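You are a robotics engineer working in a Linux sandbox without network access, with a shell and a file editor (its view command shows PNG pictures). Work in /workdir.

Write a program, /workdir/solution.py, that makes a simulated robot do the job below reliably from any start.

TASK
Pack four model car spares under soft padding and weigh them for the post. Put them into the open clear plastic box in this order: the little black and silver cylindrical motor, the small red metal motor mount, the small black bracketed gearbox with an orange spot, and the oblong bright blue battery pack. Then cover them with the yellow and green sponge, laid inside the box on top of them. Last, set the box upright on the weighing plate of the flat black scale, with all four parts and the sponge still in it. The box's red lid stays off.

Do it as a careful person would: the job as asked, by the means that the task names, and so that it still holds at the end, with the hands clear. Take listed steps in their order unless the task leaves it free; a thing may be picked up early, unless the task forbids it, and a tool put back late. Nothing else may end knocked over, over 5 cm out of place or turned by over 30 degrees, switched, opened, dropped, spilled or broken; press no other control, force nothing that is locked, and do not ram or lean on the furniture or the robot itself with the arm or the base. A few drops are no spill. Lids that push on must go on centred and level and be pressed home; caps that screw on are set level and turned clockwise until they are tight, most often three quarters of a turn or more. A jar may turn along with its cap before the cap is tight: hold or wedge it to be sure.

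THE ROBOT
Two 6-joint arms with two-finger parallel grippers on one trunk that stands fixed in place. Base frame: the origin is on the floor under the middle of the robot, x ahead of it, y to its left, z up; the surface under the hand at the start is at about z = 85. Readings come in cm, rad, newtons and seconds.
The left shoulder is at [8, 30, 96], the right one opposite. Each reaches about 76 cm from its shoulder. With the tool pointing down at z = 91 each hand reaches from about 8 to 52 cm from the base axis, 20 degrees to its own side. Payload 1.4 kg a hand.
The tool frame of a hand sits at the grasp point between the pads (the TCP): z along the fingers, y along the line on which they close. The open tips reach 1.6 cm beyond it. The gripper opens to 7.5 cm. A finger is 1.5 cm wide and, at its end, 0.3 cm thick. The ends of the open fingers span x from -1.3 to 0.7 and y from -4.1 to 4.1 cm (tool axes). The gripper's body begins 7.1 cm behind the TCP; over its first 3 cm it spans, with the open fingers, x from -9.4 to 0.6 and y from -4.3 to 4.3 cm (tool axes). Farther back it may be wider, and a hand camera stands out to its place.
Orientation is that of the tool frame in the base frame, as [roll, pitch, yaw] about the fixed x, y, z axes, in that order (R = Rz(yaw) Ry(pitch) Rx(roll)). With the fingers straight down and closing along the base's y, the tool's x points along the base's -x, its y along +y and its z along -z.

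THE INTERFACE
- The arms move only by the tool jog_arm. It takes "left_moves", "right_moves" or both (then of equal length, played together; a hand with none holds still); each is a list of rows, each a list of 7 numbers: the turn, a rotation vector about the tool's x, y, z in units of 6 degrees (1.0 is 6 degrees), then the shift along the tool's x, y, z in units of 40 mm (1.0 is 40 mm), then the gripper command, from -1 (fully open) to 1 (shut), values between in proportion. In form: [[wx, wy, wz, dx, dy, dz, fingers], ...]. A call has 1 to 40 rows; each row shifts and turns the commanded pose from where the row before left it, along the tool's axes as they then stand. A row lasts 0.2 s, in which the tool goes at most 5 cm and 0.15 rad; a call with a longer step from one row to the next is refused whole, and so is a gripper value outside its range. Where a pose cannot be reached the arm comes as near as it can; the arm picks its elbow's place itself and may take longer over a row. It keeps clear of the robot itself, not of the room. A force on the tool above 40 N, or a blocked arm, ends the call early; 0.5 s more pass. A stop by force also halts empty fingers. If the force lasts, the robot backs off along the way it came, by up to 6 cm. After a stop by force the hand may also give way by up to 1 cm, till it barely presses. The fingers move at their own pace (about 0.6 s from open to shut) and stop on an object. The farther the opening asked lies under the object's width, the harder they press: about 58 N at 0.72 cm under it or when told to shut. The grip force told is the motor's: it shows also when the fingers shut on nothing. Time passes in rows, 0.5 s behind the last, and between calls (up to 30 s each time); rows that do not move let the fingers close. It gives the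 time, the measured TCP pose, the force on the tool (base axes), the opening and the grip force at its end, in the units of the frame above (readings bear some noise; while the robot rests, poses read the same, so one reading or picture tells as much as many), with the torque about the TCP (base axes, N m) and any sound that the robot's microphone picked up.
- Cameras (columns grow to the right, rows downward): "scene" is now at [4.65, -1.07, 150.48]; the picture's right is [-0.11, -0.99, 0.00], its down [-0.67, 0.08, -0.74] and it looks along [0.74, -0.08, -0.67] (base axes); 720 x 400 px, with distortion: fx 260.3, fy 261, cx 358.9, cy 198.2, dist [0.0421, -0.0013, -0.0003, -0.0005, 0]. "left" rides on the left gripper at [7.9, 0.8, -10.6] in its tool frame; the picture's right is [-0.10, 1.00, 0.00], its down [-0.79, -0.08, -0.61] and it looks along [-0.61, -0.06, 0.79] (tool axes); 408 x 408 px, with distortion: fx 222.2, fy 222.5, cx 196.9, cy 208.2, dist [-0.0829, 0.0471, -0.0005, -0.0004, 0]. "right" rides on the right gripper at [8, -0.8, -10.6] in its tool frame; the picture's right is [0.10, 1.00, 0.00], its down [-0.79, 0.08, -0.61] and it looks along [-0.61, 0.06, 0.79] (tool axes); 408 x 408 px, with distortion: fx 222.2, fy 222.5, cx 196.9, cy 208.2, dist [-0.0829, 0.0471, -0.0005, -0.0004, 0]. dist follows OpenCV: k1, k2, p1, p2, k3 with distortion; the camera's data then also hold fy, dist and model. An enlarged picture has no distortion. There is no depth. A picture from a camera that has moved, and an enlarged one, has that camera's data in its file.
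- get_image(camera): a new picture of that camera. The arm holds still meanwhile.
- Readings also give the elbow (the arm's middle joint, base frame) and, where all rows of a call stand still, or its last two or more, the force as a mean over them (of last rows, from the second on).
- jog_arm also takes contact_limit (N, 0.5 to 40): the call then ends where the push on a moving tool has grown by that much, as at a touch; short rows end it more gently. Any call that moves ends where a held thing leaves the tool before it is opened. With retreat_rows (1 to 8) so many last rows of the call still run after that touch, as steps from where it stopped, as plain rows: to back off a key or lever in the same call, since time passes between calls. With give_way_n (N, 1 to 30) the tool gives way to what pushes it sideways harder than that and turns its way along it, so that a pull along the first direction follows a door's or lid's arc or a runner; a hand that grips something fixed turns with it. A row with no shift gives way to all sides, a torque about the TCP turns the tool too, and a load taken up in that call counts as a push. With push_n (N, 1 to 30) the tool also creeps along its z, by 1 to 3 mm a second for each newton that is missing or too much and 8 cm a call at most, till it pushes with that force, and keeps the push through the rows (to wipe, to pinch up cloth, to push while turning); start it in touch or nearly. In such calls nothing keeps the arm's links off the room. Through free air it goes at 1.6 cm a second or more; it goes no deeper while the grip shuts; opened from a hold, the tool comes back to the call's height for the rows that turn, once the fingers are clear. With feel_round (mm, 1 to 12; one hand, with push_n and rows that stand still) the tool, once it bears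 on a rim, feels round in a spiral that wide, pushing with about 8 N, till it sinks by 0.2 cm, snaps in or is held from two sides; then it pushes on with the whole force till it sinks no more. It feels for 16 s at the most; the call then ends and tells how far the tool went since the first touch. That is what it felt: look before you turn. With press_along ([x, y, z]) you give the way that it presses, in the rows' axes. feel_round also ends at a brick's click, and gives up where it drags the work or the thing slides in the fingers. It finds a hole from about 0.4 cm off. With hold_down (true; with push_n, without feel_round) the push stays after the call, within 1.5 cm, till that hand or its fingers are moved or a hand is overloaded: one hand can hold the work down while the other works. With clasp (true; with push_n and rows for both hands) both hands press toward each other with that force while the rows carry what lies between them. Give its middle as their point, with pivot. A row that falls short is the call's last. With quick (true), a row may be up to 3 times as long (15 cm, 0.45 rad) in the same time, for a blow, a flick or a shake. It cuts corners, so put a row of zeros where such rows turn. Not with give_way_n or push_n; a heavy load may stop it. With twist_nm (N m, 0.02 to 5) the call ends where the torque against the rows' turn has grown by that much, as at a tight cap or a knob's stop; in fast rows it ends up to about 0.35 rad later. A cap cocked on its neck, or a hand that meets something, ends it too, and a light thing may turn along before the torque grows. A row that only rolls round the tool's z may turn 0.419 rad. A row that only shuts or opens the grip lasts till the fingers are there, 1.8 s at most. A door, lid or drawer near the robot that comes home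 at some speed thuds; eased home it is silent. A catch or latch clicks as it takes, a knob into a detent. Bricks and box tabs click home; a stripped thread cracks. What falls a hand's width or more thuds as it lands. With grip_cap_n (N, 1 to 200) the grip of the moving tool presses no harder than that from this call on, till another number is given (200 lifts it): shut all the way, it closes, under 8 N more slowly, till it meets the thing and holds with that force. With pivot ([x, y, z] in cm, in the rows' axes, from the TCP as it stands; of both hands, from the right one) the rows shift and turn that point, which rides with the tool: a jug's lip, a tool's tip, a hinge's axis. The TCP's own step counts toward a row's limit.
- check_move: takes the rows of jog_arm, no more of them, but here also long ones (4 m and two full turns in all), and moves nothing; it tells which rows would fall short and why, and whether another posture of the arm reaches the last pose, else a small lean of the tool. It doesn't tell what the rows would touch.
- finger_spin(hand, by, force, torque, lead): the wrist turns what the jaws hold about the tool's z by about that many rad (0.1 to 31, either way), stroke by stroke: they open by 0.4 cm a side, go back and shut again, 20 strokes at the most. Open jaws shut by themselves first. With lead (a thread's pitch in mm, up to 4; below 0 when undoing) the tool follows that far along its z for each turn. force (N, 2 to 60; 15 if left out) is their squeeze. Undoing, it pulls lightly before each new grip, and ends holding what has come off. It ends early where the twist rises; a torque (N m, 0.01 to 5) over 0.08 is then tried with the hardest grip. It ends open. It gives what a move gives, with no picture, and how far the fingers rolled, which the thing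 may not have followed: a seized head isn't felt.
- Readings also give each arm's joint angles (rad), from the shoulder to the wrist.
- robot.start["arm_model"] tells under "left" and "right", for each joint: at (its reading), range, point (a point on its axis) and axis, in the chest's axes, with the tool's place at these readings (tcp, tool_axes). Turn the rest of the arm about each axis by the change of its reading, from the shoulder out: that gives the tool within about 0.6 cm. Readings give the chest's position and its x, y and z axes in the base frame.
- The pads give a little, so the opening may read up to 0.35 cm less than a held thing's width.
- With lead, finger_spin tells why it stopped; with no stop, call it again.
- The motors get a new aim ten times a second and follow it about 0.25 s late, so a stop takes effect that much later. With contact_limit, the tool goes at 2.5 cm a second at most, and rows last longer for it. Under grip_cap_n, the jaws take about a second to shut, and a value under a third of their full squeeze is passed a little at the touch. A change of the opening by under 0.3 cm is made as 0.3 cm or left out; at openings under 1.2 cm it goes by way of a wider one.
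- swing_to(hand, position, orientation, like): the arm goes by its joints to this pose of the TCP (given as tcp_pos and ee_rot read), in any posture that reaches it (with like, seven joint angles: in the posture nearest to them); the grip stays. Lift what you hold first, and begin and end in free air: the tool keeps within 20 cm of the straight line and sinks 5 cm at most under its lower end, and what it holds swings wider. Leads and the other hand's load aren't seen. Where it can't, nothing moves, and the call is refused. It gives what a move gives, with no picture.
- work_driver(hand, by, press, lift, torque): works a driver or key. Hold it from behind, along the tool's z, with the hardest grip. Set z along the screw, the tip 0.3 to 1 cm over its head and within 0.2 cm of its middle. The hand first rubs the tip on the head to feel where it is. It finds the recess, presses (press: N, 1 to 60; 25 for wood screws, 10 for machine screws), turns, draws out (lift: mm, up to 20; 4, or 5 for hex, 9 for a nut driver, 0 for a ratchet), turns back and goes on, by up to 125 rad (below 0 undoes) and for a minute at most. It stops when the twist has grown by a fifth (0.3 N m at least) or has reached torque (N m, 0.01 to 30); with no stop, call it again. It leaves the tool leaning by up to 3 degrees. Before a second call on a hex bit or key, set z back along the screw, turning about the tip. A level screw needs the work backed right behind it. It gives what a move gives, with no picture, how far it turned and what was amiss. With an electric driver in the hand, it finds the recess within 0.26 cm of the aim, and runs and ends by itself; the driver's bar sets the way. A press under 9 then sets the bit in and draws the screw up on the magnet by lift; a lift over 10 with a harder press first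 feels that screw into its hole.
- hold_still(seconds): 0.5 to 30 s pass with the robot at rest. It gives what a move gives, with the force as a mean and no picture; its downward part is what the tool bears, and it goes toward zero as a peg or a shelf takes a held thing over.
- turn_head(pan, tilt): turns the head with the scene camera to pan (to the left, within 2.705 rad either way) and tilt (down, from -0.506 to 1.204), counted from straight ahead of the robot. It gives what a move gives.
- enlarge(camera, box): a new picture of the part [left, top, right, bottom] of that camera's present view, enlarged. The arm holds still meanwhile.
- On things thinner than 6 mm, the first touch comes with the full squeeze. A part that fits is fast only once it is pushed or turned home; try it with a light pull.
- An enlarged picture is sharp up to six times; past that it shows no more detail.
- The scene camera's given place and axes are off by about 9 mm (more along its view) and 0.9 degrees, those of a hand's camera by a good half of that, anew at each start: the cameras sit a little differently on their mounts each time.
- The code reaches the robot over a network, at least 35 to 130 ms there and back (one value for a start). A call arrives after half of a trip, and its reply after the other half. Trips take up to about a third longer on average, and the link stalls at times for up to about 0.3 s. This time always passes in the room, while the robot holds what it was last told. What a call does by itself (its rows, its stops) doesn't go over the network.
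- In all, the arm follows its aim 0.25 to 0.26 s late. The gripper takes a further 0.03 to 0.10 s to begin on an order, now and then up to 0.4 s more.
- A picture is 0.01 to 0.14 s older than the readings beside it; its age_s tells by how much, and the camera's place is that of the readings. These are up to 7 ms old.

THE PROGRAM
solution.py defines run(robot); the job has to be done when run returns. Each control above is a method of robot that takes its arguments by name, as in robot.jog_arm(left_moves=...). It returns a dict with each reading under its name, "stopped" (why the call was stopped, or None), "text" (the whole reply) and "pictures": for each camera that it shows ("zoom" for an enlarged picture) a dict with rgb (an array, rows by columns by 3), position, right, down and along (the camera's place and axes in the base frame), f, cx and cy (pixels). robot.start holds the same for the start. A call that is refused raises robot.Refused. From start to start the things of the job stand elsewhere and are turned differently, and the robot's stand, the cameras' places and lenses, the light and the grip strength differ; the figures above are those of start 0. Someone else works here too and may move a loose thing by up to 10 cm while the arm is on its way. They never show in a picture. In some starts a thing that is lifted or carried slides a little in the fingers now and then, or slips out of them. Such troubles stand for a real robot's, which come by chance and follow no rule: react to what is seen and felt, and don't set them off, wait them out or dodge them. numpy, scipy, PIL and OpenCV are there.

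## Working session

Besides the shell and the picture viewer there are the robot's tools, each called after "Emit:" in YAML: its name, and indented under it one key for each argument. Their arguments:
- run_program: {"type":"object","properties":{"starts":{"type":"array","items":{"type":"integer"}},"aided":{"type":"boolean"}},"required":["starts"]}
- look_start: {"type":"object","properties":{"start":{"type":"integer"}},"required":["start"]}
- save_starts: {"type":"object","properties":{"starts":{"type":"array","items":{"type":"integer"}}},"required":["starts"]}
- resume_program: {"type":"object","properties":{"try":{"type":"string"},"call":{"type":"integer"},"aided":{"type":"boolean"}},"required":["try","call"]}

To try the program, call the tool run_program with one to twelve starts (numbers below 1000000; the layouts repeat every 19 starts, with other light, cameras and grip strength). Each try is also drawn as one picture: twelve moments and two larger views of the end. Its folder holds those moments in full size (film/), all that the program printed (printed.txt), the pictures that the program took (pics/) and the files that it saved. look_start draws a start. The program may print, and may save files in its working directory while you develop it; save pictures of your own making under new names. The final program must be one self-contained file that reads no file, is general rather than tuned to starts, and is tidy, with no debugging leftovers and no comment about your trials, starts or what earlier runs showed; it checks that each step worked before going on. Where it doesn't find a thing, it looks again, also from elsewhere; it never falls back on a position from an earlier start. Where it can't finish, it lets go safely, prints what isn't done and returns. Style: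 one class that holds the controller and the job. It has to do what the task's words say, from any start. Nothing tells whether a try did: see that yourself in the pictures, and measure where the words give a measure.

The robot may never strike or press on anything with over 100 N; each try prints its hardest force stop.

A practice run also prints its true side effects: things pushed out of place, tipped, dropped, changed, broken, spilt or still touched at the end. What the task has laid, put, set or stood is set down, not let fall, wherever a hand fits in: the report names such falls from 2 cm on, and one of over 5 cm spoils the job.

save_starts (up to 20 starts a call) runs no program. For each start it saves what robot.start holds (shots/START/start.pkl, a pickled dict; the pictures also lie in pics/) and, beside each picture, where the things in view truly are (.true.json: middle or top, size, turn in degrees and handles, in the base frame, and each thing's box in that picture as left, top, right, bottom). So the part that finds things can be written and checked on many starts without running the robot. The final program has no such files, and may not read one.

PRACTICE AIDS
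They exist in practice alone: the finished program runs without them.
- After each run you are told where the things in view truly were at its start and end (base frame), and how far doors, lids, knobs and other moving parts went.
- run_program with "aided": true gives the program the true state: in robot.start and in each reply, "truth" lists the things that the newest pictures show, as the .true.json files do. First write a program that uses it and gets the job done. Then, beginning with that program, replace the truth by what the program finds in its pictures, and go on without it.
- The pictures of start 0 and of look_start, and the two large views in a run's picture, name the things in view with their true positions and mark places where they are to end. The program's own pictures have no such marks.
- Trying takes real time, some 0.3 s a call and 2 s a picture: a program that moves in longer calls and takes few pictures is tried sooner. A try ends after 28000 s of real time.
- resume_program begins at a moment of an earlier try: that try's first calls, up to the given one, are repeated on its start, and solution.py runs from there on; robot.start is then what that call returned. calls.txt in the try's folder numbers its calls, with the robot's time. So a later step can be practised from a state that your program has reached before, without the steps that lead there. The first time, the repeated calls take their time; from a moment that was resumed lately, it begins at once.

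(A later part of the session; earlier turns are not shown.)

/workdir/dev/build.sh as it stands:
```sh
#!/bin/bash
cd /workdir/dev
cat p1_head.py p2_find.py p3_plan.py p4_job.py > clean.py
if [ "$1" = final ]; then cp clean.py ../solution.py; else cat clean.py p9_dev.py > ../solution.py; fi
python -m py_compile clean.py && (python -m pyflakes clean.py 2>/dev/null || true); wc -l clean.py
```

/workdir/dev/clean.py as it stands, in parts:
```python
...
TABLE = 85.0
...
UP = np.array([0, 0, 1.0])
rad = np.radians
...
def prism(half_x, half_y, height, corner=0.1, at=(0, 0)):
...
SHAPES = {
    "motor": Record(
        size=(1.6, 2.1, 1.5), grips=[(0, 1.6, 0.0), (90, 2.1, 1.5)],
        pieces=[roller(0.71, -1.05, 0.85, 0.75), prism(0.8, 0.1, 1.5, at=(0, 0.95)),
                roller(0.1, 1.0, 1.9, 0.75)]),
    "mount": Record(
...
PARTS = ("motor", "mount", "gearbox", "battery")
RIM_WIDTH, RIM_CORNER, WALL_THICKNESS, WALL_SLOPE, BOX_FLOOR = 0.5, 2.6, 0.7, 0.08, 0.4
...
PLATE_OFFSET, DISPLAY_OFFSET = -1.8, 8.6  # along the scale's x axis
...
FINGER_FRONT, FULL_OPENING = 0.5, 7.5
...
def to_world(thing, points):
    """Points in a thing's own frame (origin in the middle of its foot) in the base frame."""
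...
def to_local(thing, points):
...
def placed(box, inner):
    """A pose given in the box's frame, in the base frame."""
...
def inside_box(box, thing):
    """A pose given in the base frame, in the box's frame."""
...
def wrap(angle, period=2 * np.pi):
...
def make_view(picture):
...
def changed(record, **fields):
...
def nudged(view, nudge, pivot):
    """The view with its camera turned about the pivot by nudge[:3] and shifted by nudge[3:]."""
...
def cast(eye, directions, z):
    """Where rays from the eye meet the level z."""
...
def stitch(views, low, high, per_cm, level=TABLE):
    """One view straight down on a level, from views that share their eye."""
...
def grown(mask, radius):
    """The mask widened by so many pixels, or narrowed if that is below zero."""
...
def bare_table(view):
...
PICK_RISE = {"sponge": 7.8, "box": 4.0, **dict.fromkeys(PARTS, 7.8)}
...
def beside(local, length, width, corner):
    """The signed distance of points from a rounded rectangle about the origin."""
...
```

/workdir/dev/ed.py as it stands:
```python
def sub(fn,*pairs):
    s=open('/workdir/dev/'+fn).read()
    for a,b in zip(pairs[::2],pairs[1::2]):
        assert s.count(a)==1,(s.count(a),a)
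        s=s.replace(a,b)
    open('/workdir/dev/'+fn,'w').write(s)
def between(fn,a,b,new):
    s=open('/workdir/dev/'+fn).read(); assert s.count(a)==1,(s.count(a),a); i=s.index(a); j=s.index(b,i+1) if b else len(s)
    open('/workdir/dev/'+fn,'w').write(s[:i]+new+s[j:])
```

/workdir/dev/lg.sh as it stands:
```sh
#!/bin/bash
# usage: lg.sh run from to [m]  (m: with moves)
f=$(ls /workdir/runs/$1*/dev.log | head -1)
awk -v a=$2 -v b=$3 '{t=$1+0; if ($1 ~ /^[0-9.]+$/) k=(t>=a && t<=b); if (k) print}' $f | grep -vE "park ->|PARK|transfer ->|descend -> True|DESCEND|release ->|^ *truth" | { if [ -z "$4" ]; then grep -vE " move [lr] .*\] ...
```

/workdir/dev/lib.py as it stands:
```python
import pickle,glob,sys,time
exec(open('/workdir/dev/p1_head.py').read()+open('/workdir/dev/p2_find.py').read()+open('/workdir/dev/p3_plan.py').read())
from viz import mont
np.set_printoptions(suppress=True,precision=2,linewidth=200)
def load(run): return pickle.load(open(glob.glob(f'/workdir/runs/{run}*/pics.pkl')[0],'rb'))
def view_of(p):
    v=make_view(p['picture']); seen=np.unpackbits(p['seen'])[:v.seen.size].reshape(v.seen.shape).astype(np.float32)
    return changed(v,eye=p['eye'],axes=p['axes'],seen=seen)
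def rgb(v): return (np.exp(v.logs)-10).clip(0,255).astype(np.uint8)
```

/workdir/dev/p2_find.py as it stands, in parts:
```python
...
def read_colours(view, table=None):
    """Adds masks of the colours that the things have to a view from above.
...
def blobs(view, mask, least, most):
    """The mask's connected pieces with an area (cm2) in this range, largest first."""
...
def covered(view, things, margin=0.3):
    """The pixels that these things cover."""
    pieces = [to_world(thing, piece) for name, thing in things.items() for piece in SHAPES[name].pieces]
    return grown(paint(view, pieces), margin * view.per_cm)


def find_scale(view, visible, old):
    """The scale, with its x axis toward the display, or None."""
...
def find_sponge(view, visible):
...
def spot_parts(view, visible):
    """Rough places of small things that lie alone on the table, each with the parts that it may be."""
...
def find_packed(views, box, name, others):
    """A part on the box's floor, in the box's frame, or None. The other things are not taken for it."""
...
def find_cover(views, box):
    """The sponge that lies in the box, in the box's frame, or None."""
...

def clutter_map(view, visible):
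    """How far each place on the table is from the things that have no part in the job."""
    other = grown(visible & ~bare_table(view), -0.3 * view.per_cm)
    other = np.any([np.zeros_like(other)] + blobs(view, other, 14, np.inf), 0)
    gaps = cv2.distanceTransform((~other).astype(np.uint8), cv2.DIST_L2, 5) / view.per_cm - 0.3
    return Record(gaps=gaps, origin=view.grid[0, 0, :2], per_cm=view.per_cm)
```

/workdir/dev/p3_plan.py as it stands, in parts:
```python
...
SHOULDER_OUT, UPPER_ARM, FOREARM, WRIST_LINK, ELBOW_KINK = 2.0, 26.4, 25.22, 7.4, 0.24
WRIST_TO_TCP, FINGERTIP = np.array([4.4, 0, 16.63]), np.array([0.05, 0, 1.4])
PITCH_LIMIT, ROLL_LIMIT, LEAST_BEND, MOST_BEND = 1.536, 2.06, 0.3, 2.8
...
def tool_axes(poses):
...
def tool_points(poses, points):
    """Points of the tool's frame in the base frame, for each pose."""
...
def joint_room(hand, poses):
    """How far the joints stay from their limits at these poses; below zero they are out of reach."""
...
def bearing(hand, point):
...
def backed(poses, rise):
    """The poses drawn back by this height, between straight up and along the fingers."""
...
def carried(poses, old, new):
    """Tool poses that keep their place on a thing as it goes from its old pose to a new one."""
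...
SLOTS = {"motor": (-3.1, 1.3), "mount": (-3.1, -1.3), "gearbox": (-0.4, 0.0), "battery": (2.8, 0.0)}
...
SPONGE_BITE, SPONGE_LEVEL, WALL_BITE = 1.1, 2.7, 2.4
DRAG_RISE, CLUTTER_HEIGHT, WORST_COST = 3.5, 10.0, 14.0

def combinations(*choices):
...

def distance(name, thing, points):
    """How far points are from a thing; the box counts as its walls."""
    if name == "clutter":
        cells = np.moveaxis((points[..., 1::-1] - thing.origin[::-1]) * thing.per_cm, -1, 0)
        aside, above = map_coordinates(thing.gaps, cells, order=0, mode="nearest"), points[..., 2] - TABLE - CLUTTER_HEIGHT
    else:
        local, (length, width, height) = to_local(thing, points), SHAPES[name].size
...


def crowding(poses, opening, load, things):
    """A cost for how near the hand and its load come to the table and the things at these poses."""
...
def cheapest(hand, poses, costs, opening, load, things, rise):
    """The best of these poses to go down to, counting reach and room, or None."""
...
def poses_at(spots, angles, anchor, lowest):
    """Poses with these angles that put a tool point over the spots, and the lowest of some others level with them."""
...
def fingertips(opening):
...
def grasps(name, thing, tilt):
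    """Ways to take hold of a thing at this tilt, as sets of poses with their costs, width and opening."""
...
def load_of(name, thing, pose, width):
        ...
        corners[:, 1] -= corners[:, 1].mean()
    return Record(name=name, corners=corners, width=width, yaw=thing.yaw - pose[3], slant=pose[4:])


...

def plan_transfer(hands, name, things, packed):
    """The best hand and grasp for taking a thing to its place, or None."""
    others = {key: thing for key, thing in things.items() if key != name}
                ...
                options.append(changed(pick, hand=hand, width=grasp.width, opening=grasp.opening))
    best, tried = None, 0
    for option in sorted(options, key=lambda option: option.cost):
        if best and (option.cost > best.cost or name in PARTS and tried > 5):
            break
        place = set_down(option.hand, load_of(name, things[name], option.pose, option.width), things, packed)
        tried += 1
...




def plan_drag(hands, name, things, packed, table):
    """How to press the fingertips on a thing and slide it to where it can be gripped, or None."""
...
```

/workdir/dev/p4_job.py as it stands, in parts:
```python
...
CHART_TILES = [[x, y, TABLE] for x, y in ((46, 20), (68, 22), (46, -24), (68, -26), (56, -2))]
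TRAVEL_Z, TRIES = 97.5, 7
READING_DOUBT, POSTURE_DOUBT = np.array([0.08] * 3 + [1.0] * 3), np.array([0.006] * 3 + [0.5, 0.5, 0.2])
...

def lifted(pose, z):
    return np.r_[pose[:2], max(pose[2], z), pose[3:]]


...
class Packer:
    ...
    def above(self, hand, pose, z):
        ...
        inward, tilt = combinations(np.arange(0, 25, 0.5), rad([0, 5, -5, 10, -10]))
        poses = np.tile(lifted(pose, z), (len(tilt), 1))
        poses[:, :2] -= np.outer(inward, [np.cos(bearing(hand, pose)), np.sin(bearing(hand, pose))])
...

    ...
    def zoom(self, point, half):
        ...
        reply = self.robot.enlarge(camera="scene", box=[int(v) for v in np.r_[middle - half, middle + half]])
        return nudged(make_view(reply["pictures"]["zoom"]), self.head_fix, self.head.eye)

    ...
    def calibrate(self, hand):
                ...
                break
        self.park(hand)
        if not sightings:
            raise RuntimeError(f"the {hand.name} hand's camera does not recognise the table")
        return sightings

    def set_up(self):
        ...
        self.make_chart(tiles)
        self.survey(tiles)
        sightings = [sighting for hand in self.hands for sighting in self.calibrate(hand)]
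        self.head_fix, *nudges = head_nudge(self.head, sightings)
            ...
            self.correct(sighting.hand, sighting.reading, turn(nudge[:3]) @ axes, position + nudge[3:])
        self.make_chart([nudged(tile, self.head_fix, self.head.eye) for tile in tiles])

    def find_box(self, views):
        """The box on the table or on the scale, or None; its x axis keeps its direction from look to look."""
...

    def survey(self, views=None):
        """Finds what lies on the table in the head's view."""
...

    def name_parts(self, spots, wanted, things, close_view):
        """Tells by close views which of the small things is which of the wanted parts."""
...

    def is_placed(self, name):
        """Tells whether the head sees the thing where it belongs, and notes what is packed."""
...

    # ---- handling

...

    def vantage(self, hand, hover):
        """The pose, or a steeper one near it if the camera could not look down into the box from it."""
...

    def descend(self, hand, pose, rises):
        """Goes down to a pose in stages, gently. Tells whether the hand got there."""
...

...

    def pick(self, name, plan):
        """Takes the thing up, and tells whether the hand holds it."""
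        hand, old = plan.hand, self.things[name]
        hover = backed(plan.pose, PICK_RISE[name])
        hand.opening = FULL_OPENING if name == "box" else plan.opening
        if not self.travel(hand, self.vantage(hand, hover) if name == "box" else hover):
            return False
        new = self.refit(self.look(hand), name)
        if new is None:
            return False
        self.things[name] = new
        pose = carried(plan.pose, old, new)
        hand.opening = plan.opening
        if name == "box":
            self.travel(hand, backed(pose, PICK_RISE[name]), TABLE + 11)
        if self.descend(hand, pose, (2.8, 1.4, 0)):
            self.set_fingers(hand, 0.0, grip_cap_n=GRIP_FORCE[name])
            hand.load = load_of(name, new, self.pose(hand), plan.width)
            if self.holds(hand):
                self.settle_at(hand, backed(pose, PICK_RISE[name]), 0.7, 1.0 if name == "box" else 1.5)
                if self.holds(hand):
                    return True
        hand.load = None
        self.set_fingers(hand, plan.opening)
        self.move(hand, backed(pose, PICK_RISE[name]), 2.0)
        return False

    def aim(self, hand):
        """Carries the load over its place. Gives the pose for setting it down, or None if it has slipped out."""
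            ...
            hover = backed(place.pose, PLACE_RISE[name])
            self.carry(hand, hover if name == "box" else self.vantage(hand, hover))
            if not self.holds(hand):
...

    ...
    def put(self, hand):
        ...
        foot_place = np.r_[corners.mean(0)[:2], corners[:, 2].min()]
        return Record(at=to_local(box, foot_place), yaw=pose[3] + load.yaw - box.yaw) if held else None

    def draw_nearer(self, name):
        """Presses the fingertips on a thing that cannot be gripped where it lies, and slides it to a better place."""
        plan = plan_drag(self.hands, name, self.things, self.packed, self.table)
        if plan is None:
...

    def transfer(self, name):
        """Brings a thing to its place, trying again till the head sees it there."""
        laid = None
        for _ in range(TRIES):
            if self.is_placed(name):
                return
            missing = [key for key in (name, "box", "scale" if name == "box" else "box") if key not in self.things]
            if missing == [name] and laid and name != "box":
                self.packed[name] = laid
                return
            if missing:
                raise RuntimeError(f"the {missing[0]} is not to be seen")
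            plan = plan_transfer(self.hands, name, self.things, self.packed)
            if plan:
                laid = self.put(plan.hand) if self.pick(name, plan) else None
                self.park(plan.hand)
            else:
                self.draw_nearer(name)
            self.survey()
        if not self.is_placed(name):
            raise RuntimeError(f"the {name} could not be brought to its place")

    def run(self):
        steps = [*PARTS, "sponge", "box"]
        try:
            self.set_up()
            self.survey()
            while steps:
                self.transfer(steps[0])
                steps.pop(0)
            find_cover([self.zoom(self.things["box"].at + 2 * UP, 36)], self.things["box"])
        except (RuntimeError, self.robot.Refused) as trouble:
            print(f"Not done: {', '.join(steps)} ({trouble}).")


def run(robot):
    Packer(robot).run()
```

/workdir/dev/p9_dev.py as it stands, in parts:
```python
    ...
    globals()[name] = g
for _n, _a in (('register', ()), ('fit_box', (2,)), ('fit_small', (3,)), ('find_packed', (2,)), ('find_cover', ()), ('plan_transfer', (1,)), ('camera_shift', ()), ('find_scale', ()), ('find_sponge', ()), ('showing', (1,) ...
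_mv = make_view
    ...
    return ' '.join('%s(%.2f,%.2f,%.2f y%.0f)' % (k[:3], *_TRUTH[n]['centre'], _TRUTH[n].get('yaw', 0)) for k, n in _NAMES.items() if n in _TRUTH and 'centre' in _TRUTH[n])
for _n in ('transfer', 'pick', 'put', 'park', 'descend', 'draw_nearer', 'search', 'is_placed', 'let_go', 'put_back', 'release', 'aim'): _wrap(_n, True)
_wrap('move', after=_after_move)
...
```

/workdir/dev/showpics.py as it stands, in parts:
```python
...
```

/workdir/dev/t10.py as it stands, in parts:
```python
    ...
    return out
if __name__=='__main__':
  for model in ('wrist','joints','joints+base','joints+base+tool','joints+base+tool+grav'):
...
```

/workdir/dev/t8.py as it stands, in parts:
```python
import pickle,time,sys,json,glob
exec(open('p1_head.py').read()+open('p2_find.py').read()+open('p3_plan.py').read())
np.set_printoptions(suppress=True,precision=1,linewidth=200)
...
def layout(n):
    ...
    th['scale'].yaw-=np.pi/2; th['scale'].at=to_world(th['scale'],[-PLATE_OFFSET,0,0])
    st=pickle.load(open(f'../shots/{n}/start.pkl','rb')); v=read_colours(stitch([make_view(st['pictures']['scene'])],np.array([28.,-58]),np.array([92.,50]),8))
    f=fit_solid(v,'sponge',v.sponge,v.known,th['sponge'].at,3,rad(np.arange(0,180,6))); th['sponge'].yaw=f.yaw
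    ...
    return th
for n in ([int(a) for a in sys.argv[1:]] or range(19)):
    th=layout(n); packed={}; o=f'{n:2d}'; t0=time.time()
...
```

```bash
cd /workdir/dev; W=200 ./lg.sh 009_start10 54 90 m | grep -v pic; python showpics.py 009_start10 zoom40 3 0.65
```

```text
 55.1 move r [61.19 -19.63 98.50 | 10 35 0] err [-0.33 -0.11 0.56] [-0.9 -0.1 0.6] w7.50 F [-6. -2. -2.] 
 56.0 move r [61.19 -19.63 98.50 | 10 35 0] err [ 0.14 -0. 0.29] [-0.2 0.7 0.2] w7.50 F [8. 2. 4.] 
 56.0 register -> <n134 rot [ 0.07 0.11 -0.13] shift [ 0.03 -0.3 -0. ]>
 56.0 bias [-0.21 -0.39 -0.07] [1.12 0.73 3.08]
 58.1 move r [71.51 -17.69 96.00 | 10 55 0] err [-0.17 -0.05 -0.42] [ 0.5 -0.6 -0.4] w3.20 F [-17. -4. -3.] 
 59.1 move r [72.01 -17.60 92.13 | 10 55 0] err [0.3 0.02 0.73] [ 0.5 0.7 -0.3] w3.20 F [1. 0. 2.] 
 60.3 move r [73.90 -17.30 90.43 | 10 55 0] err [-0.01 0.08 -0.1 ] [ 0.4 0.7 -0.3] w3.20 F [-13. -2. -1.] 
 61.7 move r [73.70 -17.30 88.63 | 10 55 0] err [0.47 0.13 1.21] [ 0.3 1.5 -0.3] w3.20 F [-14. -4. 2.] 
 64.9 move r [71.06 -16.73 88.63 | 21 55 0] err [ 1.32 -0.04 1.02] [ 0.1 3.8 -1.7] w3.20 F [11. 2. 2.] 
 68.4 move r [68.42 -16.23 88.63 | 32 55 0] err [0.44 0.08 0.81] [ 1.1 1.2 -0.7] w3.20 F [6. 2. 2.] 
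 71.3 move r [65.78 -15.82 88.63 | 44 55 0] err [ 0.31 -0.01 0.58] [ 1.9 0.6 -2. ] w3.20 F [2. 2. 3.] 
 74.2 move r [63.15 -15.49 88.63 | 55 55 0] err [0.21 0.1 0.45] [ 0.8 0.4 -0.7] w3.20 F [7. 1. 4.] 
 75.8 move r [63.35 -15.39 92.58 | 56 55 -1] err [-2. -0.23 -2.93] [-7. -5.1 8.8] w3.20 F [-6. -0. -0.] 
 77.4 move r [63.35 -15.39 92.58 | 56 55 -1] err [-0.74 -0.11 -1.9 ] [-3.8 -2.4 4.6] w3.20 F [6. 0. 0.] 
 78.6 move r [63.35 -15.39 92.58 | 56 55 -1] err [-0.05 -0.02 0.01] [-0.5 -0.1 0.5] w3.20 F [-3. -1. -2.] 
 79.6 move r [63.30 -15.41 97.50 | 55 55 -0] err [ 0.11 -0.02 -0.1 ] [ 0.8 0.6 -0.9] w7.50 F [-2. 0. -1.] 
 85.4 move r [22.00 -55.00 101.00 | -57 10 0] err [ 0.19 -0.13 0.64] [0.3 0.4 0.6] w7.50 F [ 2. -4. 2.] 
 86.2 move r [22.00 -55.00 101.00 | -57 10 0] err [-0.15 0.12 0.05] [-0.2 -0.4 0.3] w7.50 F [ 2. -2. 3.] 
 86.2 draw_nearer -> None
 86.2 fit_box 1.50 -> (46.70,1.93 y-49 s0.86)
 86.2 fit_box 1.00 -> (46.70,1.93 y-49 s0.86)
 86.2 find_scale -> (68.45,4.49 y44 s0.93)
 86.2 find_sponge -> (62.91,-15.59 y153 s0.84)
 86.2 survey box:(46.70,1.93 y-49 s0.86) scale:(68.45,4.49 y44 s0.93) sponge:(62.91,-15.59 y153 s0.84) 
 86.2 END cpu 12
```

View /tmp/a.png

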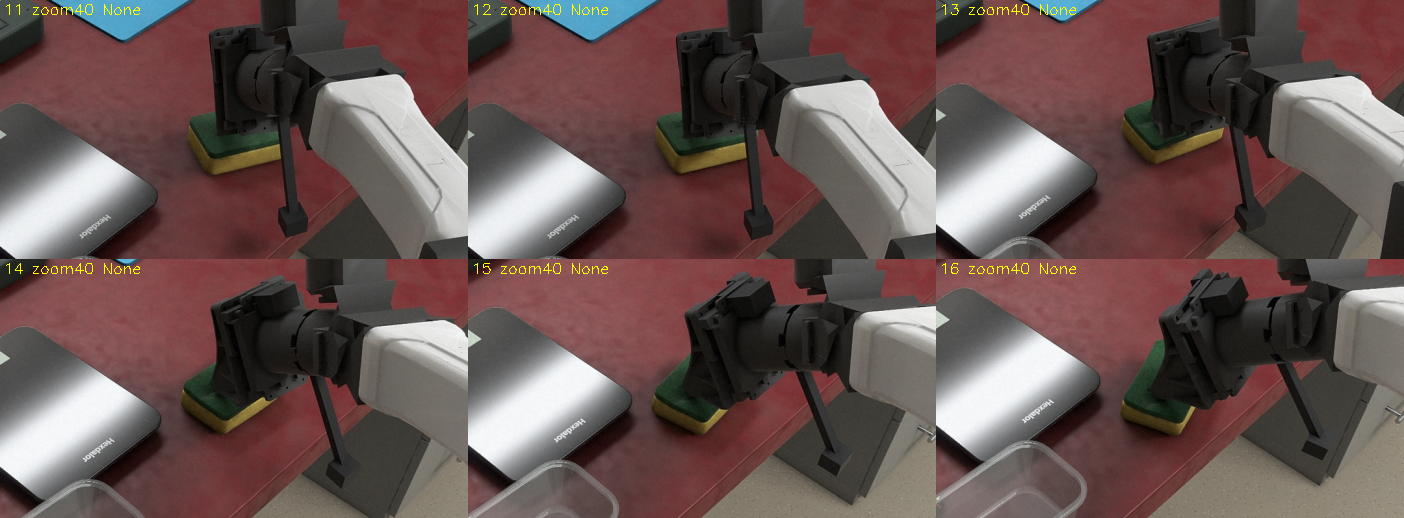

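```bash
cd /workdir/dev; cat > /tmp/e.py <<'E'
import sys; sys.path.insert(0,'/workdir/dev')
from ed import *
between('p3_plan.py','def plan_drag(',None,'''def overhang(things, points):
    """A cost for how near each set of points comes to the table's edge."""
    return np.maximum(3.5 - look_up(things["clutter"], "margins", points).min(-1), 0) ** 2


def plan_drag(hands, name, things):
    """How to press the fingertips on a thing and slide it toward where it can be gripped, or None."""
    thing, (length, width, height) = things[name], SHAPES[name].size
    others = {key: other for key, other in things.items() if key != name}
    hand = min(hands, key=lambda hand: np.linalg.norm(thing.at - hand.shoulder))
    opening, toward = 3.2 if name == "sponge" else 0.4, bearing(hand, thing.at)
    u, v, heading, tilt = combinations(np.linspace(-0.25, 0.25, 5), (0, -0.15, 0.15), np.arange(-40, 41, 10),
                                       np.arange(15, 61, 2.5))
    poses = poses_at(to_world(thing, np.c_[u * length, v * width, np.full(len(u), height - 0.3)]),
                     np.c_[toward + rad(heading), rad(tilt), 0 * u], FINGERTIP, fingertips(opening))
    start = cheapest(hand, poses, (3 * u) ** 2 + (8 * v) ** 2 + (heading / 40) ** 2 + tilt / 30, opening,
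                     np.zeros((0, 3)), others, DRAG_RISE)
    if start is None:
        return None
    shifts = np.c_[tuple(combinations(*[np.arange(-13.5, 14, 1.5)] * 2, *[[0]] * 4))]
    inward = np.outer(np.arange(0, 18, 1.5), [-np.cos(toward), -np.sin(toward), 0, 0, 0, 0])
    load, ends, costs = load_of(name, thing, start.pose, width).corners, [], []
    for spin in rad(np.arange(-60, 61, 15)):
        spun = changed(thing, yaw=thing.yaw + spin)
        grips = [pose for grasp in grasps(name, spun, rad(35)) for pose in grasp.poses[grasp.costs < 0.1]]
        room = [np.max([joint_room(hand, grip + shifts + step) for grip in grips], 0) for step in inward]
        shortfall = 1.5 * (np.cumsum(np.array(room) > 0.05, 0) == 0).sum(0)
        end = carried(start.pose, thing, spun) + shifts
        ends.append(end)
        costs.append(np.linalg.norm(shifts, axis=1) / 8 + abs(spin) + shortfall / 2
                     + overhang(things, tool_points(end, load)) + crowding((start.pose + end) / 2, opening, load, others))
    end = cheapest(hand, np.vstack(ends), np.concatenate(costs), opening, load, others, DRAG_RISE)
    return end and Record(hand=hand, opening=opening, pose=start.pose, end=end.pose, cost=end.cost)
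''')
sub('p3_plan.py','''def distance(name, thing, points):''','''def look_up(clutter, layer, points):
    cells = np.moveaxis((points[..., 1::-1] - clutter.origin[::-1]) * clutter.per_cm, -1, 0)
    return map_coordinates(getattr(clutter, layer), cells, order=0, mode="nearest")


def distance(name, thing, points):''','''        cells = np.moveaxis((points[..., 1::-1] - thing.origin[::-1]) * thing.per_cm, -1, 0)
        aside, above = map_coordinates(thing.gaps, cells, order=0, mode="nearest"), points[..., 2] - TABLE - CLUTTER_HEIGHT
''','''        aside, above = look_up(thing, "gaps", points), points[..., 2] - TABLE - CLUTTER_HEIGHT
''')
between('p2_find.py','def clutter_map(',None,'''def clutter_map(view, visible):
    """How far each place on the table is from the things that have no part in the job, and from the edge."""
    other = grown(visible & ~bare_table(view), -0.3 * view.per_cm)
    other = np.any([np.zeros_like(other)] + blobs(view, other, 14, np.inf), 0)
    gaps, margins = (cv2.distanceTransform(free.astype(np.uint8), cv2.DIST_L2, 5) / view.per_cm
                     for free in (~other, view.known))
    return Record(gaps=gaps - 0.3, margins=margins, origin=view.grid[0, 0, :2], per_cm=view.per_cm)

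''')
between('p4_job.py','        plan = plan_drag(','        self.park(hand)\n\n    def transfer','''        plan = plan_drag(self.hands, name, self.things)
        if plan is None:
            raise RuntimeError(f"the {name} is out of reach")
        hand, hover = plan.hand, backed(plan.pose, DRAG_RISE)
        self.travel(hand, self.vantage(hand, hover))
        self.look(hand)
        hand.opening = plan.opening
        if self.travel(hand, hover, TABLE + 11) and self.settle_at(hand, raised(plan.pose, 1.2), 0.3):
            self.move(hand, raised(plan.pose, -PRESS_DEPTH), 0.8)
            self.move(hand, np.r_[plan.end[:2], self.pose(hand)[2], plan.end[3:]], 0.8)
        self.settle_at(hand, raised(self.pose(hand), DRAG_RISE), 0.7)
''')
sub('p4_job.py','''def lifted(pose, z):
    return np.r_[pose[:2], max(pose[2], z), pose[3:]]
''','''def raised(pose, rise):
    return pose + [0, 0, rise, 0, 0, 0]
''','np.tile(lifted(pose, z), (len(tilt), 1))','np.tile(raised(pose, max(z - pose[2], 0)), (len(tilt), 1))','TRAVEL_Z, TRIES = 97.5, 7','TRAVEL_Z, PRESS_DEPTH, TRIES = 97.5, 2.0, 7')
E
python /tmp/e.py; cat > t16.py <<'E'
src=open("t8.py").read(); exec(src[:src.index('for n in ([int')])
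def world(n):
    th=layout(n); st=pickle.load(open(f'../shots/{n}/start.pkl','rb')); v=read_colours(stitch([make_view(st['pictures']['scene'])],np.array([28.,-58]),np.array([92.,50]),8))
    th['clutter']=clutter_map(v,v.known&False); return th
if __name__=='__main__':
  for n in (10,14):
    th=world(n)
    packed={k:Record(at=np.r_[SLOTS[k],.4],yaw=0) for k in PARTS}
    for k in PARTS: th.pop(k)
    for i in range(4):
        p=plan_transfer(hands,'sponge',th,packed)
        if p: print('  transfer',p.cost,np.degrees(p.pose[3:])); break
        t0=time.time(); p=plan_drag(hands,'sponge',th)
        if not p: print('none'); break
        s=th['sponge']; f=lambda q:Record(at=q[:3],yaw=q[3]); th['sponge']=placed(f(p.end),inside_box(f(p.pose),s))
        print(n,'%.1fs'%(time.time()-t0),p.cost,p.pose[:3],np.degrees(p.pose[3:]),p.end[:3],np.degrees(p.end[3:]),th['sponge'].at,np.degrees(th['sponge'].yaw))
E
python t16.py
```

```text
10 0.4s 2.824589692691202 [ 73.6 -18.2  89.2] [ 9.9 57.5  0. ] [ 62.  -15.9  89.2] [54.9 57.5  0. ] [ 62.7 -15.   85. ] 160.50000000000003
  transfer 5.386536155473344 [340.5  45.    0. ]
14 0.4s 4.002451066883633 [ 75.1 -26.   89.2] [ 4.1 57.5 -0. ] [ 64.4 -21.1  89.2] [-10.9  57.5   0. ] [ 66.2 -20.4  85. ] 51.00000000000002
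14 0.4s 0.5269644307441047 [ 65.4 -20.5  89.5] [ 9.1 37.5  0. ] [ 63.9 -18.8  89.5] [-5.9 37.5  0. ] [ 64.7 -18.9  85. ] 36.00000000000003
  transfer 6.833367483056087 [396.  45.   6.]
```

```bash
cd /workdir/dev; cat > t17.py <<'E'
from t16 import *
rng=np.random.default_rng(int(sys.argv[2])); who=sys.argv[1]
def foot_pts(k,t): return to_world(t,prism(SHAPES[k].size[0]/2,SHAPES[k].size[1]/2,0,.3)[:20])
def edge_pts(k,t):
    P=foot_pts(k,t); return np.vstack([P+(np.roll(P,1,0)-P)*f for f in np.linspace(0,1,8)])
for rep in range(int(sys.argv[3])):
  for n in range(19):
    th=world(n); k=who if who!='any' else rng.choice([*PARTS,'sponge','scale'])
    for i in range(300):
        a=rng.uniform(0,7); d=rng.uniform(5,10); new=changed(th[k],at=th[k].at+[d*np.cos(a),d*np.sin(a),0]); E=edge_pts(k,new)
        if look_up(th['clutter'],'margins',E).min()>0.5 and all(beside(to_local(t,E),*SHAPES[q].size[:2],.3).min()>0.5 and beside(to_local(new,t.at),*SHAPES[k].size[:2],.3)>0.5 for q,t in th.items() if q not in(k,'clutter')): break
    else: continue
    th[k]=new; packed={}; o=f'{n:2d} {k}{new.at[:2]}'
    for name in (*PARTS,'sponge','box'):
        p=plan_transfer(hands,name,th,packed)
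        if p is None:
            can=any(cheapest(h,g.poses,g.costs,g.opening,np.zeros((0,3)),{q:t for q,t in th.items() if q!=name},PICK_RISE[name]) for h in hands for t in rad(np.arange(-30,61,5)) for g in grasps(name,th[name],t))
            o+=f' {name[:3]}:'+('NOPLACE' if can else 'NOGRIP')
            if name!='box': packed[name]=Record(at=np.r_[SLOTS.get(name,(0,0)),.4 if name in PARTS else 1.8],yaw=0); th.pop(name)
            continue
        ld=load_of(name,th[name],p.pose,p.width); q=p.place.pose; base=th['scale' if name=='box' else 'box']
        c=to_local(base,tool_points(q,ld.corners).mean(0))
        if name!='box': packed[name]=Record(at=np.r_[c[:2],BOX_FLOOR if name in PARTS else 1.8],yaw=q[3]+ld.yaw-base.yaw); th.pop(name)
        o+=f' {name[:3]}{p.hand.name[0].upper()}{p.cost-p.place.cost:.0f}+{p.place.cost:.0f}'
    print(o,flush=True)
E
OMP_NUM_THREADS=1 python t17.py box 0 2 > /tmp/box.txt 2>&1 &
OMP_NUM_THREADS=1 python t17.py any 1 2 > /tmp/any.txt 2>&1; wait; cat /tmp/box.txt; grep -E "NO|[0-9]{2}\+|\+([6-9]|1[0-9])" /tmp/any.txt
```

```text
Still running in the background as job /tmp/bash_jobs.1000/194b5f441169 (pid 2866).
```

```bash
cat /tmp/box.txt; echo; wc -l /tmp/any.txt; grep -E "NO|[0-9]{2}\+|\+([6-9]|1[0-9])" /tmp/any.txt
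```

```text
 0 box[44.8  5.3] motL0+0 mouL0+0 geaL1+1 batL0+1 spoR0+2 boxL0+0
 1 box[53.5 16. ] motL0+0 mouL1+4 geaL6+1 batL1+1 spoR4+3 boxL1+0
 2 box[40.4 -1.9] motL0+0 mouL0+0 geaL1+1 batL1+2 spoR0+2 boxR0+0
 3 box[ 42.1 -14.2] motL0+0 mouR0+0 geaL0+1 batL0+3 spoR0+2 boxR0+0
 4 box[42.8  2.4] motL0+0 mouL0+0 geaL0+0 batL0+1 spoR0+2 boxR0+0
 5 box[42.9 -9.7] motL0+0 mouL0+2 geaL0+1 batR0+1 spoR0+2 boxR0+0
 6 box[ 44.6 -14.8] motL0+1 mouL0+5 geaL0+2 batL0+5 spoR0+2 boxR0+0
 8 box[ 35.5 -15.5] motL0+0 mouL0+1 geaL0+1 batR0+1 spoR0+2 boxR0+0
 9 box[ 43.8 -15.9] motL0+1 mouR0+0 geaL0+2 batL0+4 spoR0+2 boxR0+0
10 box[ 59.8 -11.2] motL0+7 mouL0+7 geaR0+1 bat:NOPLACE spo:NOGRIP boxR1+0
11 box[44.9  0.2] motL0+0 mouL0+0 geaL1+1 batL1+1 spoR0+2 boxR0+0
12 box[41.6  1.4] motL0+0 mouL0+0 geaL0+0 batL0+0 spoR0+2 boxR0+0
13 box[43.5 -2.7] motL0+0 mouL1+1 geaL1+1 batL0+1 spoR0+2 boxR0+0
14 box[47.  -4.1] motL0+0 mouL0+1 geaL0+1 batL0+2 spo:NOGRIP boxR1+0
15 box[42.5 -9.5] motL0+0 mouL1+2 geaL0+0 batL0+1 spoR0+2 boxR0+0
16 box[ 44.3 -17.2] motL0+2 mouR2+2 geaL0+3 batR0+1 spoR0+2 boxR0+0
17 box[ 44.1 -13.5] motR0+0 mouL1+5 geaL0+2 batL0+3 spoR0+2 boxR0+0
18 box[ 43.5 -11.6] motL0+0 mouL0+2 geaL0+1 batL0+3 spoR0+2 boxR0+0
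 0 box[43.4  4.9] motL0+0 mouL0+0 geaL1+1 batL0+1 spoR0+2 boxL0+0
 1 box[52.2 12.1] motL0+0 mouL1+4 geaL1+1 batL1+1 spoR3+3 boxL1+0
 2 box[41.3 -1.5] motL0+0 mouL0+0 geaL2+0 batL0+3 spoR0+2 boxR0+0
 3 box[ 41.9 -12.4] motL0+0 mouR0+0 geaL0+1 batL0+2 spoR0+2 boxR0+0
 4 box[ 45.  -13.5] motL0+1 mouL0+4 geaL0+2 batL0+3 spoR1+2 boxR0+0
 5 box[ 44.  -12.2] motR0+0 mouL0+4 geaL0+1 batR0+0 spoR0+2 boxR0+0
 6 box[ 42.5 -12.3] motL0+0 mouL0+2 geaL0+1 batL0+3 spoR0+2 boxR0+0
 8 box[ 39.4 -16.1] motR0+0 mouL0+4 geaL0+1 batR0+1 spoR0+2 boxR0+0
 9 box[ 42.7 -18. ] motL0+2 mouR0+0 geaL0+3 batL0+4 spoR0+2 boxR0+0
10 box[ 55.9 -10.7] motL0+4 mouL0+7 geaR0+2 batL0+6 spo:NOGRIP boxR1+0
11 box[41.4 -1.3] motL0+0 mouL0+0 geaL1+1 batL0+0 spoR0+2 boxR0+0
12 box[42.  -0.6] motL0+0 mouL0+0 geaL0+0 batL0+0 spoR0+2 boxR0+0
13 box[43.9 -4.2] motL0+0 mouL0+1 geaL1+1 batL0+1 spoR0+2 boxR0+0
14 box[50.1 -6.6] motL0+1 mouL0+2 geaL0+2 batL0+3 spo:NOGRIP boxR1+0
15 box[ 43.9 -11.6] motL0+0 mouR1+1 geaL0+1 batL0+2 spoR0+2 boxR0+0
16 box[43.7 -3.7] motL0+0 mouR2+2 geaL0+0 batR0+1 spoR0+2 boxR0+0

37 /tmp/any.txt
10 battery[52.2 14.3] motL0+1 mouL0+2 geaR0+1 batL0+3 spo:NOGRIP boxR1+0
14 scale[73.7  1.6] motL0+2 mouL0+4 geaL0+3 batL0+4 spo:NOGRIP boxR1+1
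10 sponge[ 79.3 -22.6] motL0+1 mouL0+2 geaR0+1 batL0+3 spo:NOGRIP boxR1+0
14 motor[37.6 15.1] motL0+2 mouL0+4 geaL0+3 batL0+4 spo:NOGRIP boxR1+0
```

```bash
cd /workdir/dev; pkill -f t17.py; cat > t14.py <<'E'
exec(open('lib.py').read())
P=load('009_start10'); Z=[p for p in P if p['tag'] in('zoom100','zoom25')]
for p in Z: print(p['tag'],p['time'],list(p['things']))
v=stitch([view_of(Z[-1])],np.array([34.,-12]),np.array([66.,26]),16)
mont([rgb(v)[::-1,::-1].transpose(1,0,2).copy()],1,'/tmp/a.png',1)
E
python t14.py; ./lg.sh 009_start10 0 47 | grep -E "survey|small|fit_box"
```

```text
zoom100 10.0 []
zoom100 46.3 ['box', 'scale', 'sponge']
zoom25 46.3 ['box', 'scale', 'sponge']
zoom25 46.3 ['box', 'scale', 'sponge']
zoom25 46.3 ['box', 'scale', 'sponge']
zoom100 86.2 ['box', 'scale', 'sponge']
 10.0 fit_box 1.50 -> (56.29,-0.29 y-92 s0.11)
 10.0 fit_box 32 -> (51.62,-6.62 y-49 s0.78)
 10.0 fit_box 1.00 -> (51.62,-6.70 y-49 s0.81)
 10.0 survey box:(51.62,-6.70 y-49 s0.81) scale:(68.83,4.24 y44 s0.91) sponge:(75.32,-18.86 y110 s0.88) 
 46.3 fit_box 1.50 -> (49.91,-6.91 y-45 s0.25)
 46.3 fit_box 32 -> (46.62,2.00 y-49 s0.81)
 46.3 fit_box 1.00 -> (46.70,1.93 y-49 s0.86)
 46.3 fit_small battery -> (51.98,23.31 y117 s0.92 sh0.30)
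 46.3 fit_small mount -> (59.96,17.46 y117 s0.81 sh1.00)
 46.3 fit_small motor -> (40.13,10.64 y45 s0.68 sh0.56)
 46.3 fit_small gearbox -> (40.43,10.39 y-45 s0.57 sh0.56)
 46.3 survey box:(46.70,1.93 y-49 s0.86) scale:(68.45,4.49 y44 s0.93) sponge:(75.10,-17.96 y110 s0.86) motor:(40.13,10.64 y45 s0.68 sh0.56) battery:(51.98,23.31 y117 s0.9
```

View /tmp/a.png

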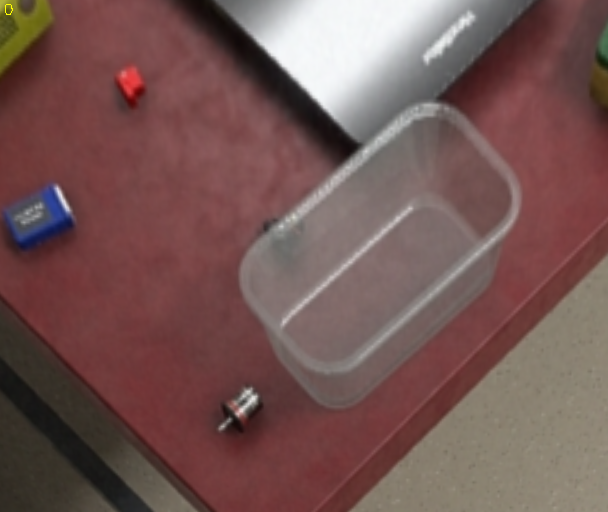

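```bash
cd /workdir/dev; cat > /tmp/e.py <<'E'
import sys; sys.path.insert(0,'/workdir/dev')
from ed import *
# ---- planning
sub('p3_plan.py','''def plan_transfer(hands, name, things, packed):
    """The best hand and grasp for taking a thing to its place, or None."""''','''def overhang(things, points):
    """A cost for how near each set of points comes to the table's edge."""
    return np.maximum(3.5 - look_up(things["clutter"], "margins", points).min(-1), 0) ** 2


def set_nearer(hand, load, things, packed):
    """The best pose for standing the box on the table where both hands reach into it, or None."""
    x, y, spin = combinations(np.arange(34, 56, 1.5), np.arange(-14, 15, 1.5), rad([0, -20, 20, -40, 40]))
    spots, others = np.c_[x, y, np.full(len(x), TABLE)], {key: things[key] for key in things if key != "box"}
    angles = np.c_[things["box"].yaw + spin - load.yaw, np.tile(load.slant, (len(x), 1))]
    poses = poses_at(spots, angles, load.corners.mean(0), load.corners)
    costs = np.hypot(x - 40, y) / 3 + np.abs(spin) + overhang(things, tool_points(poses, load.corners)) / 3
    for part in set(PARTS) & set(things):
        local = Rotation.from_rotvec(np.outer(things["box"].yaw + spin, -UP)).apply(things[part].at - spots)
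        costs += np.maximum(4.5 - beside(local, *SHAPES["box"].size[:2], RIM_CORNER), 0) ** 2
    return cheapest(hand, poses, costs, release_opening(load), load.corners, others, PICK_RISE["box"])


def plan_transfer(hands, name, things, packed, destination=set_down):
    """The best hand and grasp for taking a thing to its place, or None."""''',
'place = set_down(option.hand,','place = destination(option.hand,',
'''def overhang(things, points):
    """A cost for how near each set of points comes to the table's edge."""
    return np.maximum(3.5 - look_up(things["clutter"], "margins", points).min(-1), 0) ** 2


def plan_drag(''','def plan_drag(',
'return Record(name=name, corners=corners, width=width, yaw=thing.yaw - pose[3], slant=pose[4:])','return Record(name=name, corners=corners, width=width, yaw=thing.yaw - pose[3], slant=pose[4:], source=pose)',
'WRIST_TO_TCP, FINGERTIP = np.array([4.4, 0, 16.63]), np.array([0.05, 0, 1.4])','WRIST_TO_TCP, FINGERTIP, CAMERA = np.array([[4.4, 0, 16.63], [0.05, 0, 1.4], [8.0, 0, -10.6]])',
'DRAG_RISE, CLUTTER_HEIGHT, WORST_COST = 3.5, 10.0, 14.0','DRAG_RISE, TRAVEL_Z, CLUTTER_HEIGHT, WORST_COST = 3.5, 97.5, 10.0, 14.0')
open('/workdir/dev/p3_plan.py','a').write('''

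def behind_box(poses, target, things):
    """Tells for each pose whether the box stands between the hand's camera and a place beside it."""
    if "box" not in things or beside(to_local(things["box"], target), *SHAPES["box"].size[:2], RIM_CORNER) < -1:
        return np.zeros(len(poses), bool)
    rays = target + np.linspace(0.15, 0.7, 25)[:, None] * (tool_points(poses, CAMERA[None]) - target)
    return distance("box", things["box"], rays).min(1) < 0.8


def viewpoint(hand, target, things, near):
    """A pose from which the hand's camera looks down freely on a place; the near one, if that will do."""
    if near[4] < rad(36) and near[2] > TABLE + 9 and np.linalg.norm((near[:3] - target)[:2]) < 9:
        if not behind_box(near[None], target, things)[0]:
            return Record(cost=0.0, pose=near)
    heading, tilt, slope = combinations(rad(np.arange(-100, 101, 10)), rad([0, 10, 20, 30, 35]), rad([5, 15, 25, 35]))
    angles = np.c_[heading + bearing(hand, target), tilt, 0 * tilt]
    camera = tool_axes(np.c_[angles, angles]) @ CAMERA
    back = (TRAVEL_Z + 1 + camera[:, 2] - TABLE) * np.tan(tilt + slope)
    places = target[:2] - back[:, None] * np.c_[np.cos(angles[:, 0]), np.sin(angles[:, 0])] - camera[:, :2]
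    poses = np.c_[places, np.full(len(tilt), TRAVEL_Z + 1), angles]
    costs = (3 * (tilt + slope - rad(35)) ** 2 + np.abs(slope - rad(20)) + np.abs(wrap(angles[:, 0] - near[3]))
             + 10 * behind_box(poses, target, things) + 100 * (joint_room(hand, poses) < 0.03))
    return Record(cost=costs.min(), pose=poses[costs.argmin()]) if costs.min() < 100 else None
''')
# ---- job
sub('p4_job.py','TRAVEL_Z, PRESS_DEPTH, TRIES = 97.5, 2.0, 7','''SEARCH_PLACES = [[x, y, TABLE] for x, y in ((50, 16), (52, -22), (64, 20), (66, -18), (44, 34), (60, 0))]
PRESS_DEPTH, TRIES = 2.0, 7''')
between('p4_job.py','    def survey(self','    def name_parts(','''    def recognise(self, views, things, close_view):
        """Adds to the known things those that these views show on the table, and maps what else is there."""
        view, things = read_colours(stitch(views, CHART_LOW, CHART_HIGH, 8), self.table), dict(things)
        for name, find in (("box", lambda visible: self.find_box(views)),
                           ("scale", lambda visible: find_scale(view, visible, self.things.get("scale"))),
                           ("sponge", lambda visible: find_sponge(view, visible))):
            if name not in things and name not in self.packed:
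                thing = find(view.known & ~covered(view, things))
                things.update({name: thing} if thing else {})
        visible = view.known & (~covered(view, things) | view.blue | view.vivid)
        spots = [spot for spot in spot_parts(view, visible)
                 if "box" not in things or beside(to_local(things["box"], spot.at), 15, 8, RIM_CORNER) > 0]
        if close_view:
            wanted = [name for name in PARTS if name not in things and name not in self.packed]
            things.update(self.name_parts(spots, wanted, things, close_view))
        for spot in spots:
            visible &= np.linalg.norm(view.grid - spot.at, axis=-1) > 3
        return {"clutter": clutter_map(view, visible), **things}

    def survey(self):
        """Finds what lies on the table in the head's view."""
        self.things = self.recognise([self.zoom(WORK_MIDDLE, 100)], {}, lambda spot: self.zoom(spot.at, 25))

    def search(self, name):
        """Looks for a thing with the hands' cameras, first where the box hides the table from the head."""
        places = np.array(SEARCH_PLACES, float)
        if "box" in self.things:
            over_rim = to_world(self.things["box"], [[along, 0, 11] for along in (-5, 5)])
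            places = np.vstack([cast(self.head.eye, over_rim - self.head.eye, TABLE), places])
        for place in places:
            options = [(viewpoint(hand, place, self.things, np.r_[place, bearing(hand, place), 0, 0]), hand)
                       for hand in self.hands]
            best, hand = min(options, key=lambda option: option[0].cost if option[0] else np.inf)
            if best:
                self.travel(hand, best.pose)
                view = self.look(hand)
                self.things = self.recognise([view], self.things, lambda spot: view)
                self.park(hand)
            if name in self.things:
                return
        raise RuntimeError(f"the {name} is not to be seen")

''')
sub('p4_job.py','        self.survey(tiles)\n','        self.things = self.recognise(tiles, {}, None)\n',
'''        self.make_chart([nudged(tile, self.head_fix, self.head.eye) for tile in tiles])
''','''        self.make_chart([nudged(tile, self.head_fix, self.head.eye) for tile in tiles])
        self.survey()
''')
sub('p2_find.py','for name, thing in things.items() for piece in SHAPES[name].pieces]','for name, thing in things.items() if name in SHAPES\n              for piece in SHAPES[name].pieces]')
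between('p4_job.py','    def vantage(self','    def descend(','''    def vantage(self, hand, name, hover):
        """The pose over a thing, or one near it if the hand's camera could not see the thing well from there."""
        best = viewpoint(hand, self.things[name].at, self.things, hover)
        return best.pose if best else hover

''')
between('p4_job.py','    def pick(self','    def aim(','''    def pick(self, name, plan):
        """Takes the thing up, and tells whether the hand holds it."""
        hand, old, rise = plan.hand, self.things[name], PICK_RISE[name]
        vantage = self.vantage(hand, name, backed(plan.pose, rise))
        hand.opening = FULL_OPENING if name == "box" else plan.opening
        if not self.travel(hand, vantage):
            return False
        new = self.refit(self.look(hand), name)
        if new is None:
            return False
        self.things[name], hand.opening = new, plan.opening
        pose = carried(plan.pose, old, new)
        if self.miss(hand, backed(pose, rise)) > 2.5:
            self.travel(hand, backed(pose, rise), TABLE + 11)
            self.look(hand)
        if self.descend(hand, pose, (2.8, 1.4, 0)):
            self.set_fingers(hand, 0.0, grip_cap_n=GRIP_FORCE[name])
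            hand.load = load_of(name, new, self.pose(hand), plan.width)
            if self.holds(hand):
                self.settle_at(hand, backed(pose, rise), 0.7, 1.0 if name == "box" else 1.5)
                if self.holds(hand):
                    return True
        hand.load = None
        self.set_fingers(hand, plan.opening)
        self.settle_at(hand, backed(pose, rise), 0.9, 2.0)
        return False

''')
sub('p4_job.py','self.carry(hand, hover if name == "box" else self.vantage(hand, hover))','self.carry(hand, hover if name == "box" else self.vantage(hand, "box", hover))',
'self.travel(hand, self.vantage(hand, hover))','self.travel(hand, self.vantage(hand, name, hover))')
between('p4_job.py','    def draw_nearer(','        hand, hover = plan.hand','''    def put_aside(self, hand, pose):
        """Sets the load down on the table."""
        self.carry(hand, backed(pose, PICK_RISE[hand.load.name]))
        if self.holds(hand):
            self.descend(hand, pose, (1.4, 0))
            self.release(hand, pose)
        hand.load = None

    def fetch_box(self):
        """Stands the box where both hands reach into it. Tells whether there was such a place."""
        plan = plan_transfer(self.hands, "box", self.things, self.packed, set_nearer)
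        if plan:
            if self.pick("box", plan):
                place = set_nearer(plan.hand, plan.hand.load, self.things, self.packed) or plan.place
                self.put_aside(plan.hand, place.pose)
            self.park(plan.hand)
        return bool(plan)

    def draw_nearer(self, name):
        """Presses the fingertips on a thing that cannot be gripped where it lies, and slides it to a better place."""
        plan = plan_drag(self.hands, name, self.things)
        if plan is None:
            raise RuntimeError(f"the {name} is out of reach")
''')
between('p4_job.py','    def transfer(self','def run(robot)','''    def transfer(self, name):
        """Brings a thing to its place, trying again till the head sees it there."""
        laid, fetched = None, False
        for _ in range(TRIES):
            if self.is_placed(name, laid):
                return
            for needed in ("box", "scale" if name == "box" else name):
                if needed not in self.things:
                    self.search(needed)
            plan, laid = plan_transfer(self.hands, name, self.things, self.packed), None
            if plan:
                laid = self.put(plan.hand) if self.pick(name, plan) else None
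                self.park(plan.hand)
            elif name == "box":
                raise RuntimeError("there is no way to take the box to the scale")
            elif not fetched and grasp_options(self.hands, name, self.things, self.packed) and self.fetch_box():
                fetched = True
            else:
                self.draw_nearer(name)
            self.survey()
        if not self.is_placed(name, laid):
            raise RuntimeError(f"the {name} could not be brought to its place")

    def let_go(self):
        """Puts back what a hand still holds, and takes the hands clear."""
        for hand in self.hands:
            if hand.load:
                self.put_aside(hand, hand.load.source)
            self.park(hand)

    def run(self):
        steps = [*PARTS, "sponge", "box"]
        try:
            self.set_up()
            while steps:
                self.transfer(steps[0])
                steps.pop(0)
            if not self.is_placed("sponge"):
                print("Not done: the box is on the scale, but the sponge is not seen lying in it.")
        except (RuntimeError, self.robot.Refused) as trouble:
            print(f"Not done: {', '.join(steps)} ({trouble}).")
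            self.let_go()


''')
between('p4_job.py','    def is_placed(','    # ---- handling','''    def is_placed(self, name, laid=None):
        """Tells whether the head sees the thing where it belongs, and notes what is packed.

        A part that is hidden by the rim counts as packed if it was laid there and the box has stayed."""
        box = self.things.get("box")
        if name == "box":
            scale = self.things.get("scale")
            return bool(box and scale and np.linalg.norm(to_local(scale, box.at)[:2] - [PLATE_OFFSET, 0]) < 2.2)
        if name in self.things or not box:
            return False
        views = [self.zoom(box.at + 2 * UP, 36)]
        others = {key: placed(box, self.packed[key]) if key in self.packed else self.things[key]
                  for key in PARTS if key in {**self.packed, **self.things}}
        thing = find_cover(views, box) if name == "sponge" else find_packed(views, box, name, others)
        if not thing and name in PARTS and laid and np.linalg.norm(laid.box.at - box.at) < 1.5:
            thing = laid
        if thing:
            self.packed[name] = thing
        return bool(thing)

''')
sub('p4_job.py','yaw=pose[3] + load.yaw - box.yaw) if held','yaw=pose[3] + load.yaw - box.yaw, box=box) if held')
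between('p3_plan.py','def plan_transfer(','    best, tried = None, 0','''def grasp_options(hands, name, things, packed):
    """The good ways of gripping a thing where it lies, best first."""
    others = {key: thing for key, thing in things.items() if key != name}
    if "sponge" in packed:
        others["sponge"] = placed(things["box"], packed["sponge"])
    options = []
    for hand, tilt in product(hands, rad(np.arange(-30, 61, 5))):
        for grasp in grasps(name, things[name], tilt):
            pick = cheapest(hand, grasp.poses, grasp.costs + 3 * (tilt - rad(25)) ** 2, grasp.opening, np.zeros((0, 3)),
                            others, PICK_RISE[name])
            if pick:
                options.append(changed(pick, hand=hand, width=grasp.width, opening=grasp.opening))
    return sorted(options, key=lambda option: option.cost)


def plan_transfer(hands, name, things, packed, destination=set_down):
    """The best hand and grasp for taking a thing to its place, or None."""
''')
sub('p3_plan.py','    for option in sorted(options, key=lambda option: option.cost):','    for option in grasp_options(hands, name, things, packed):')
sub('p9_dev.py',"'let_go', 'put_back',","'let_go', 'put_aside', 'fetch_box',","('showing', (1,)), ","('viewpoint', ()), ")
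E
python /tmp/e.py; ./build.sh
```

```text
1325 clean.py
```

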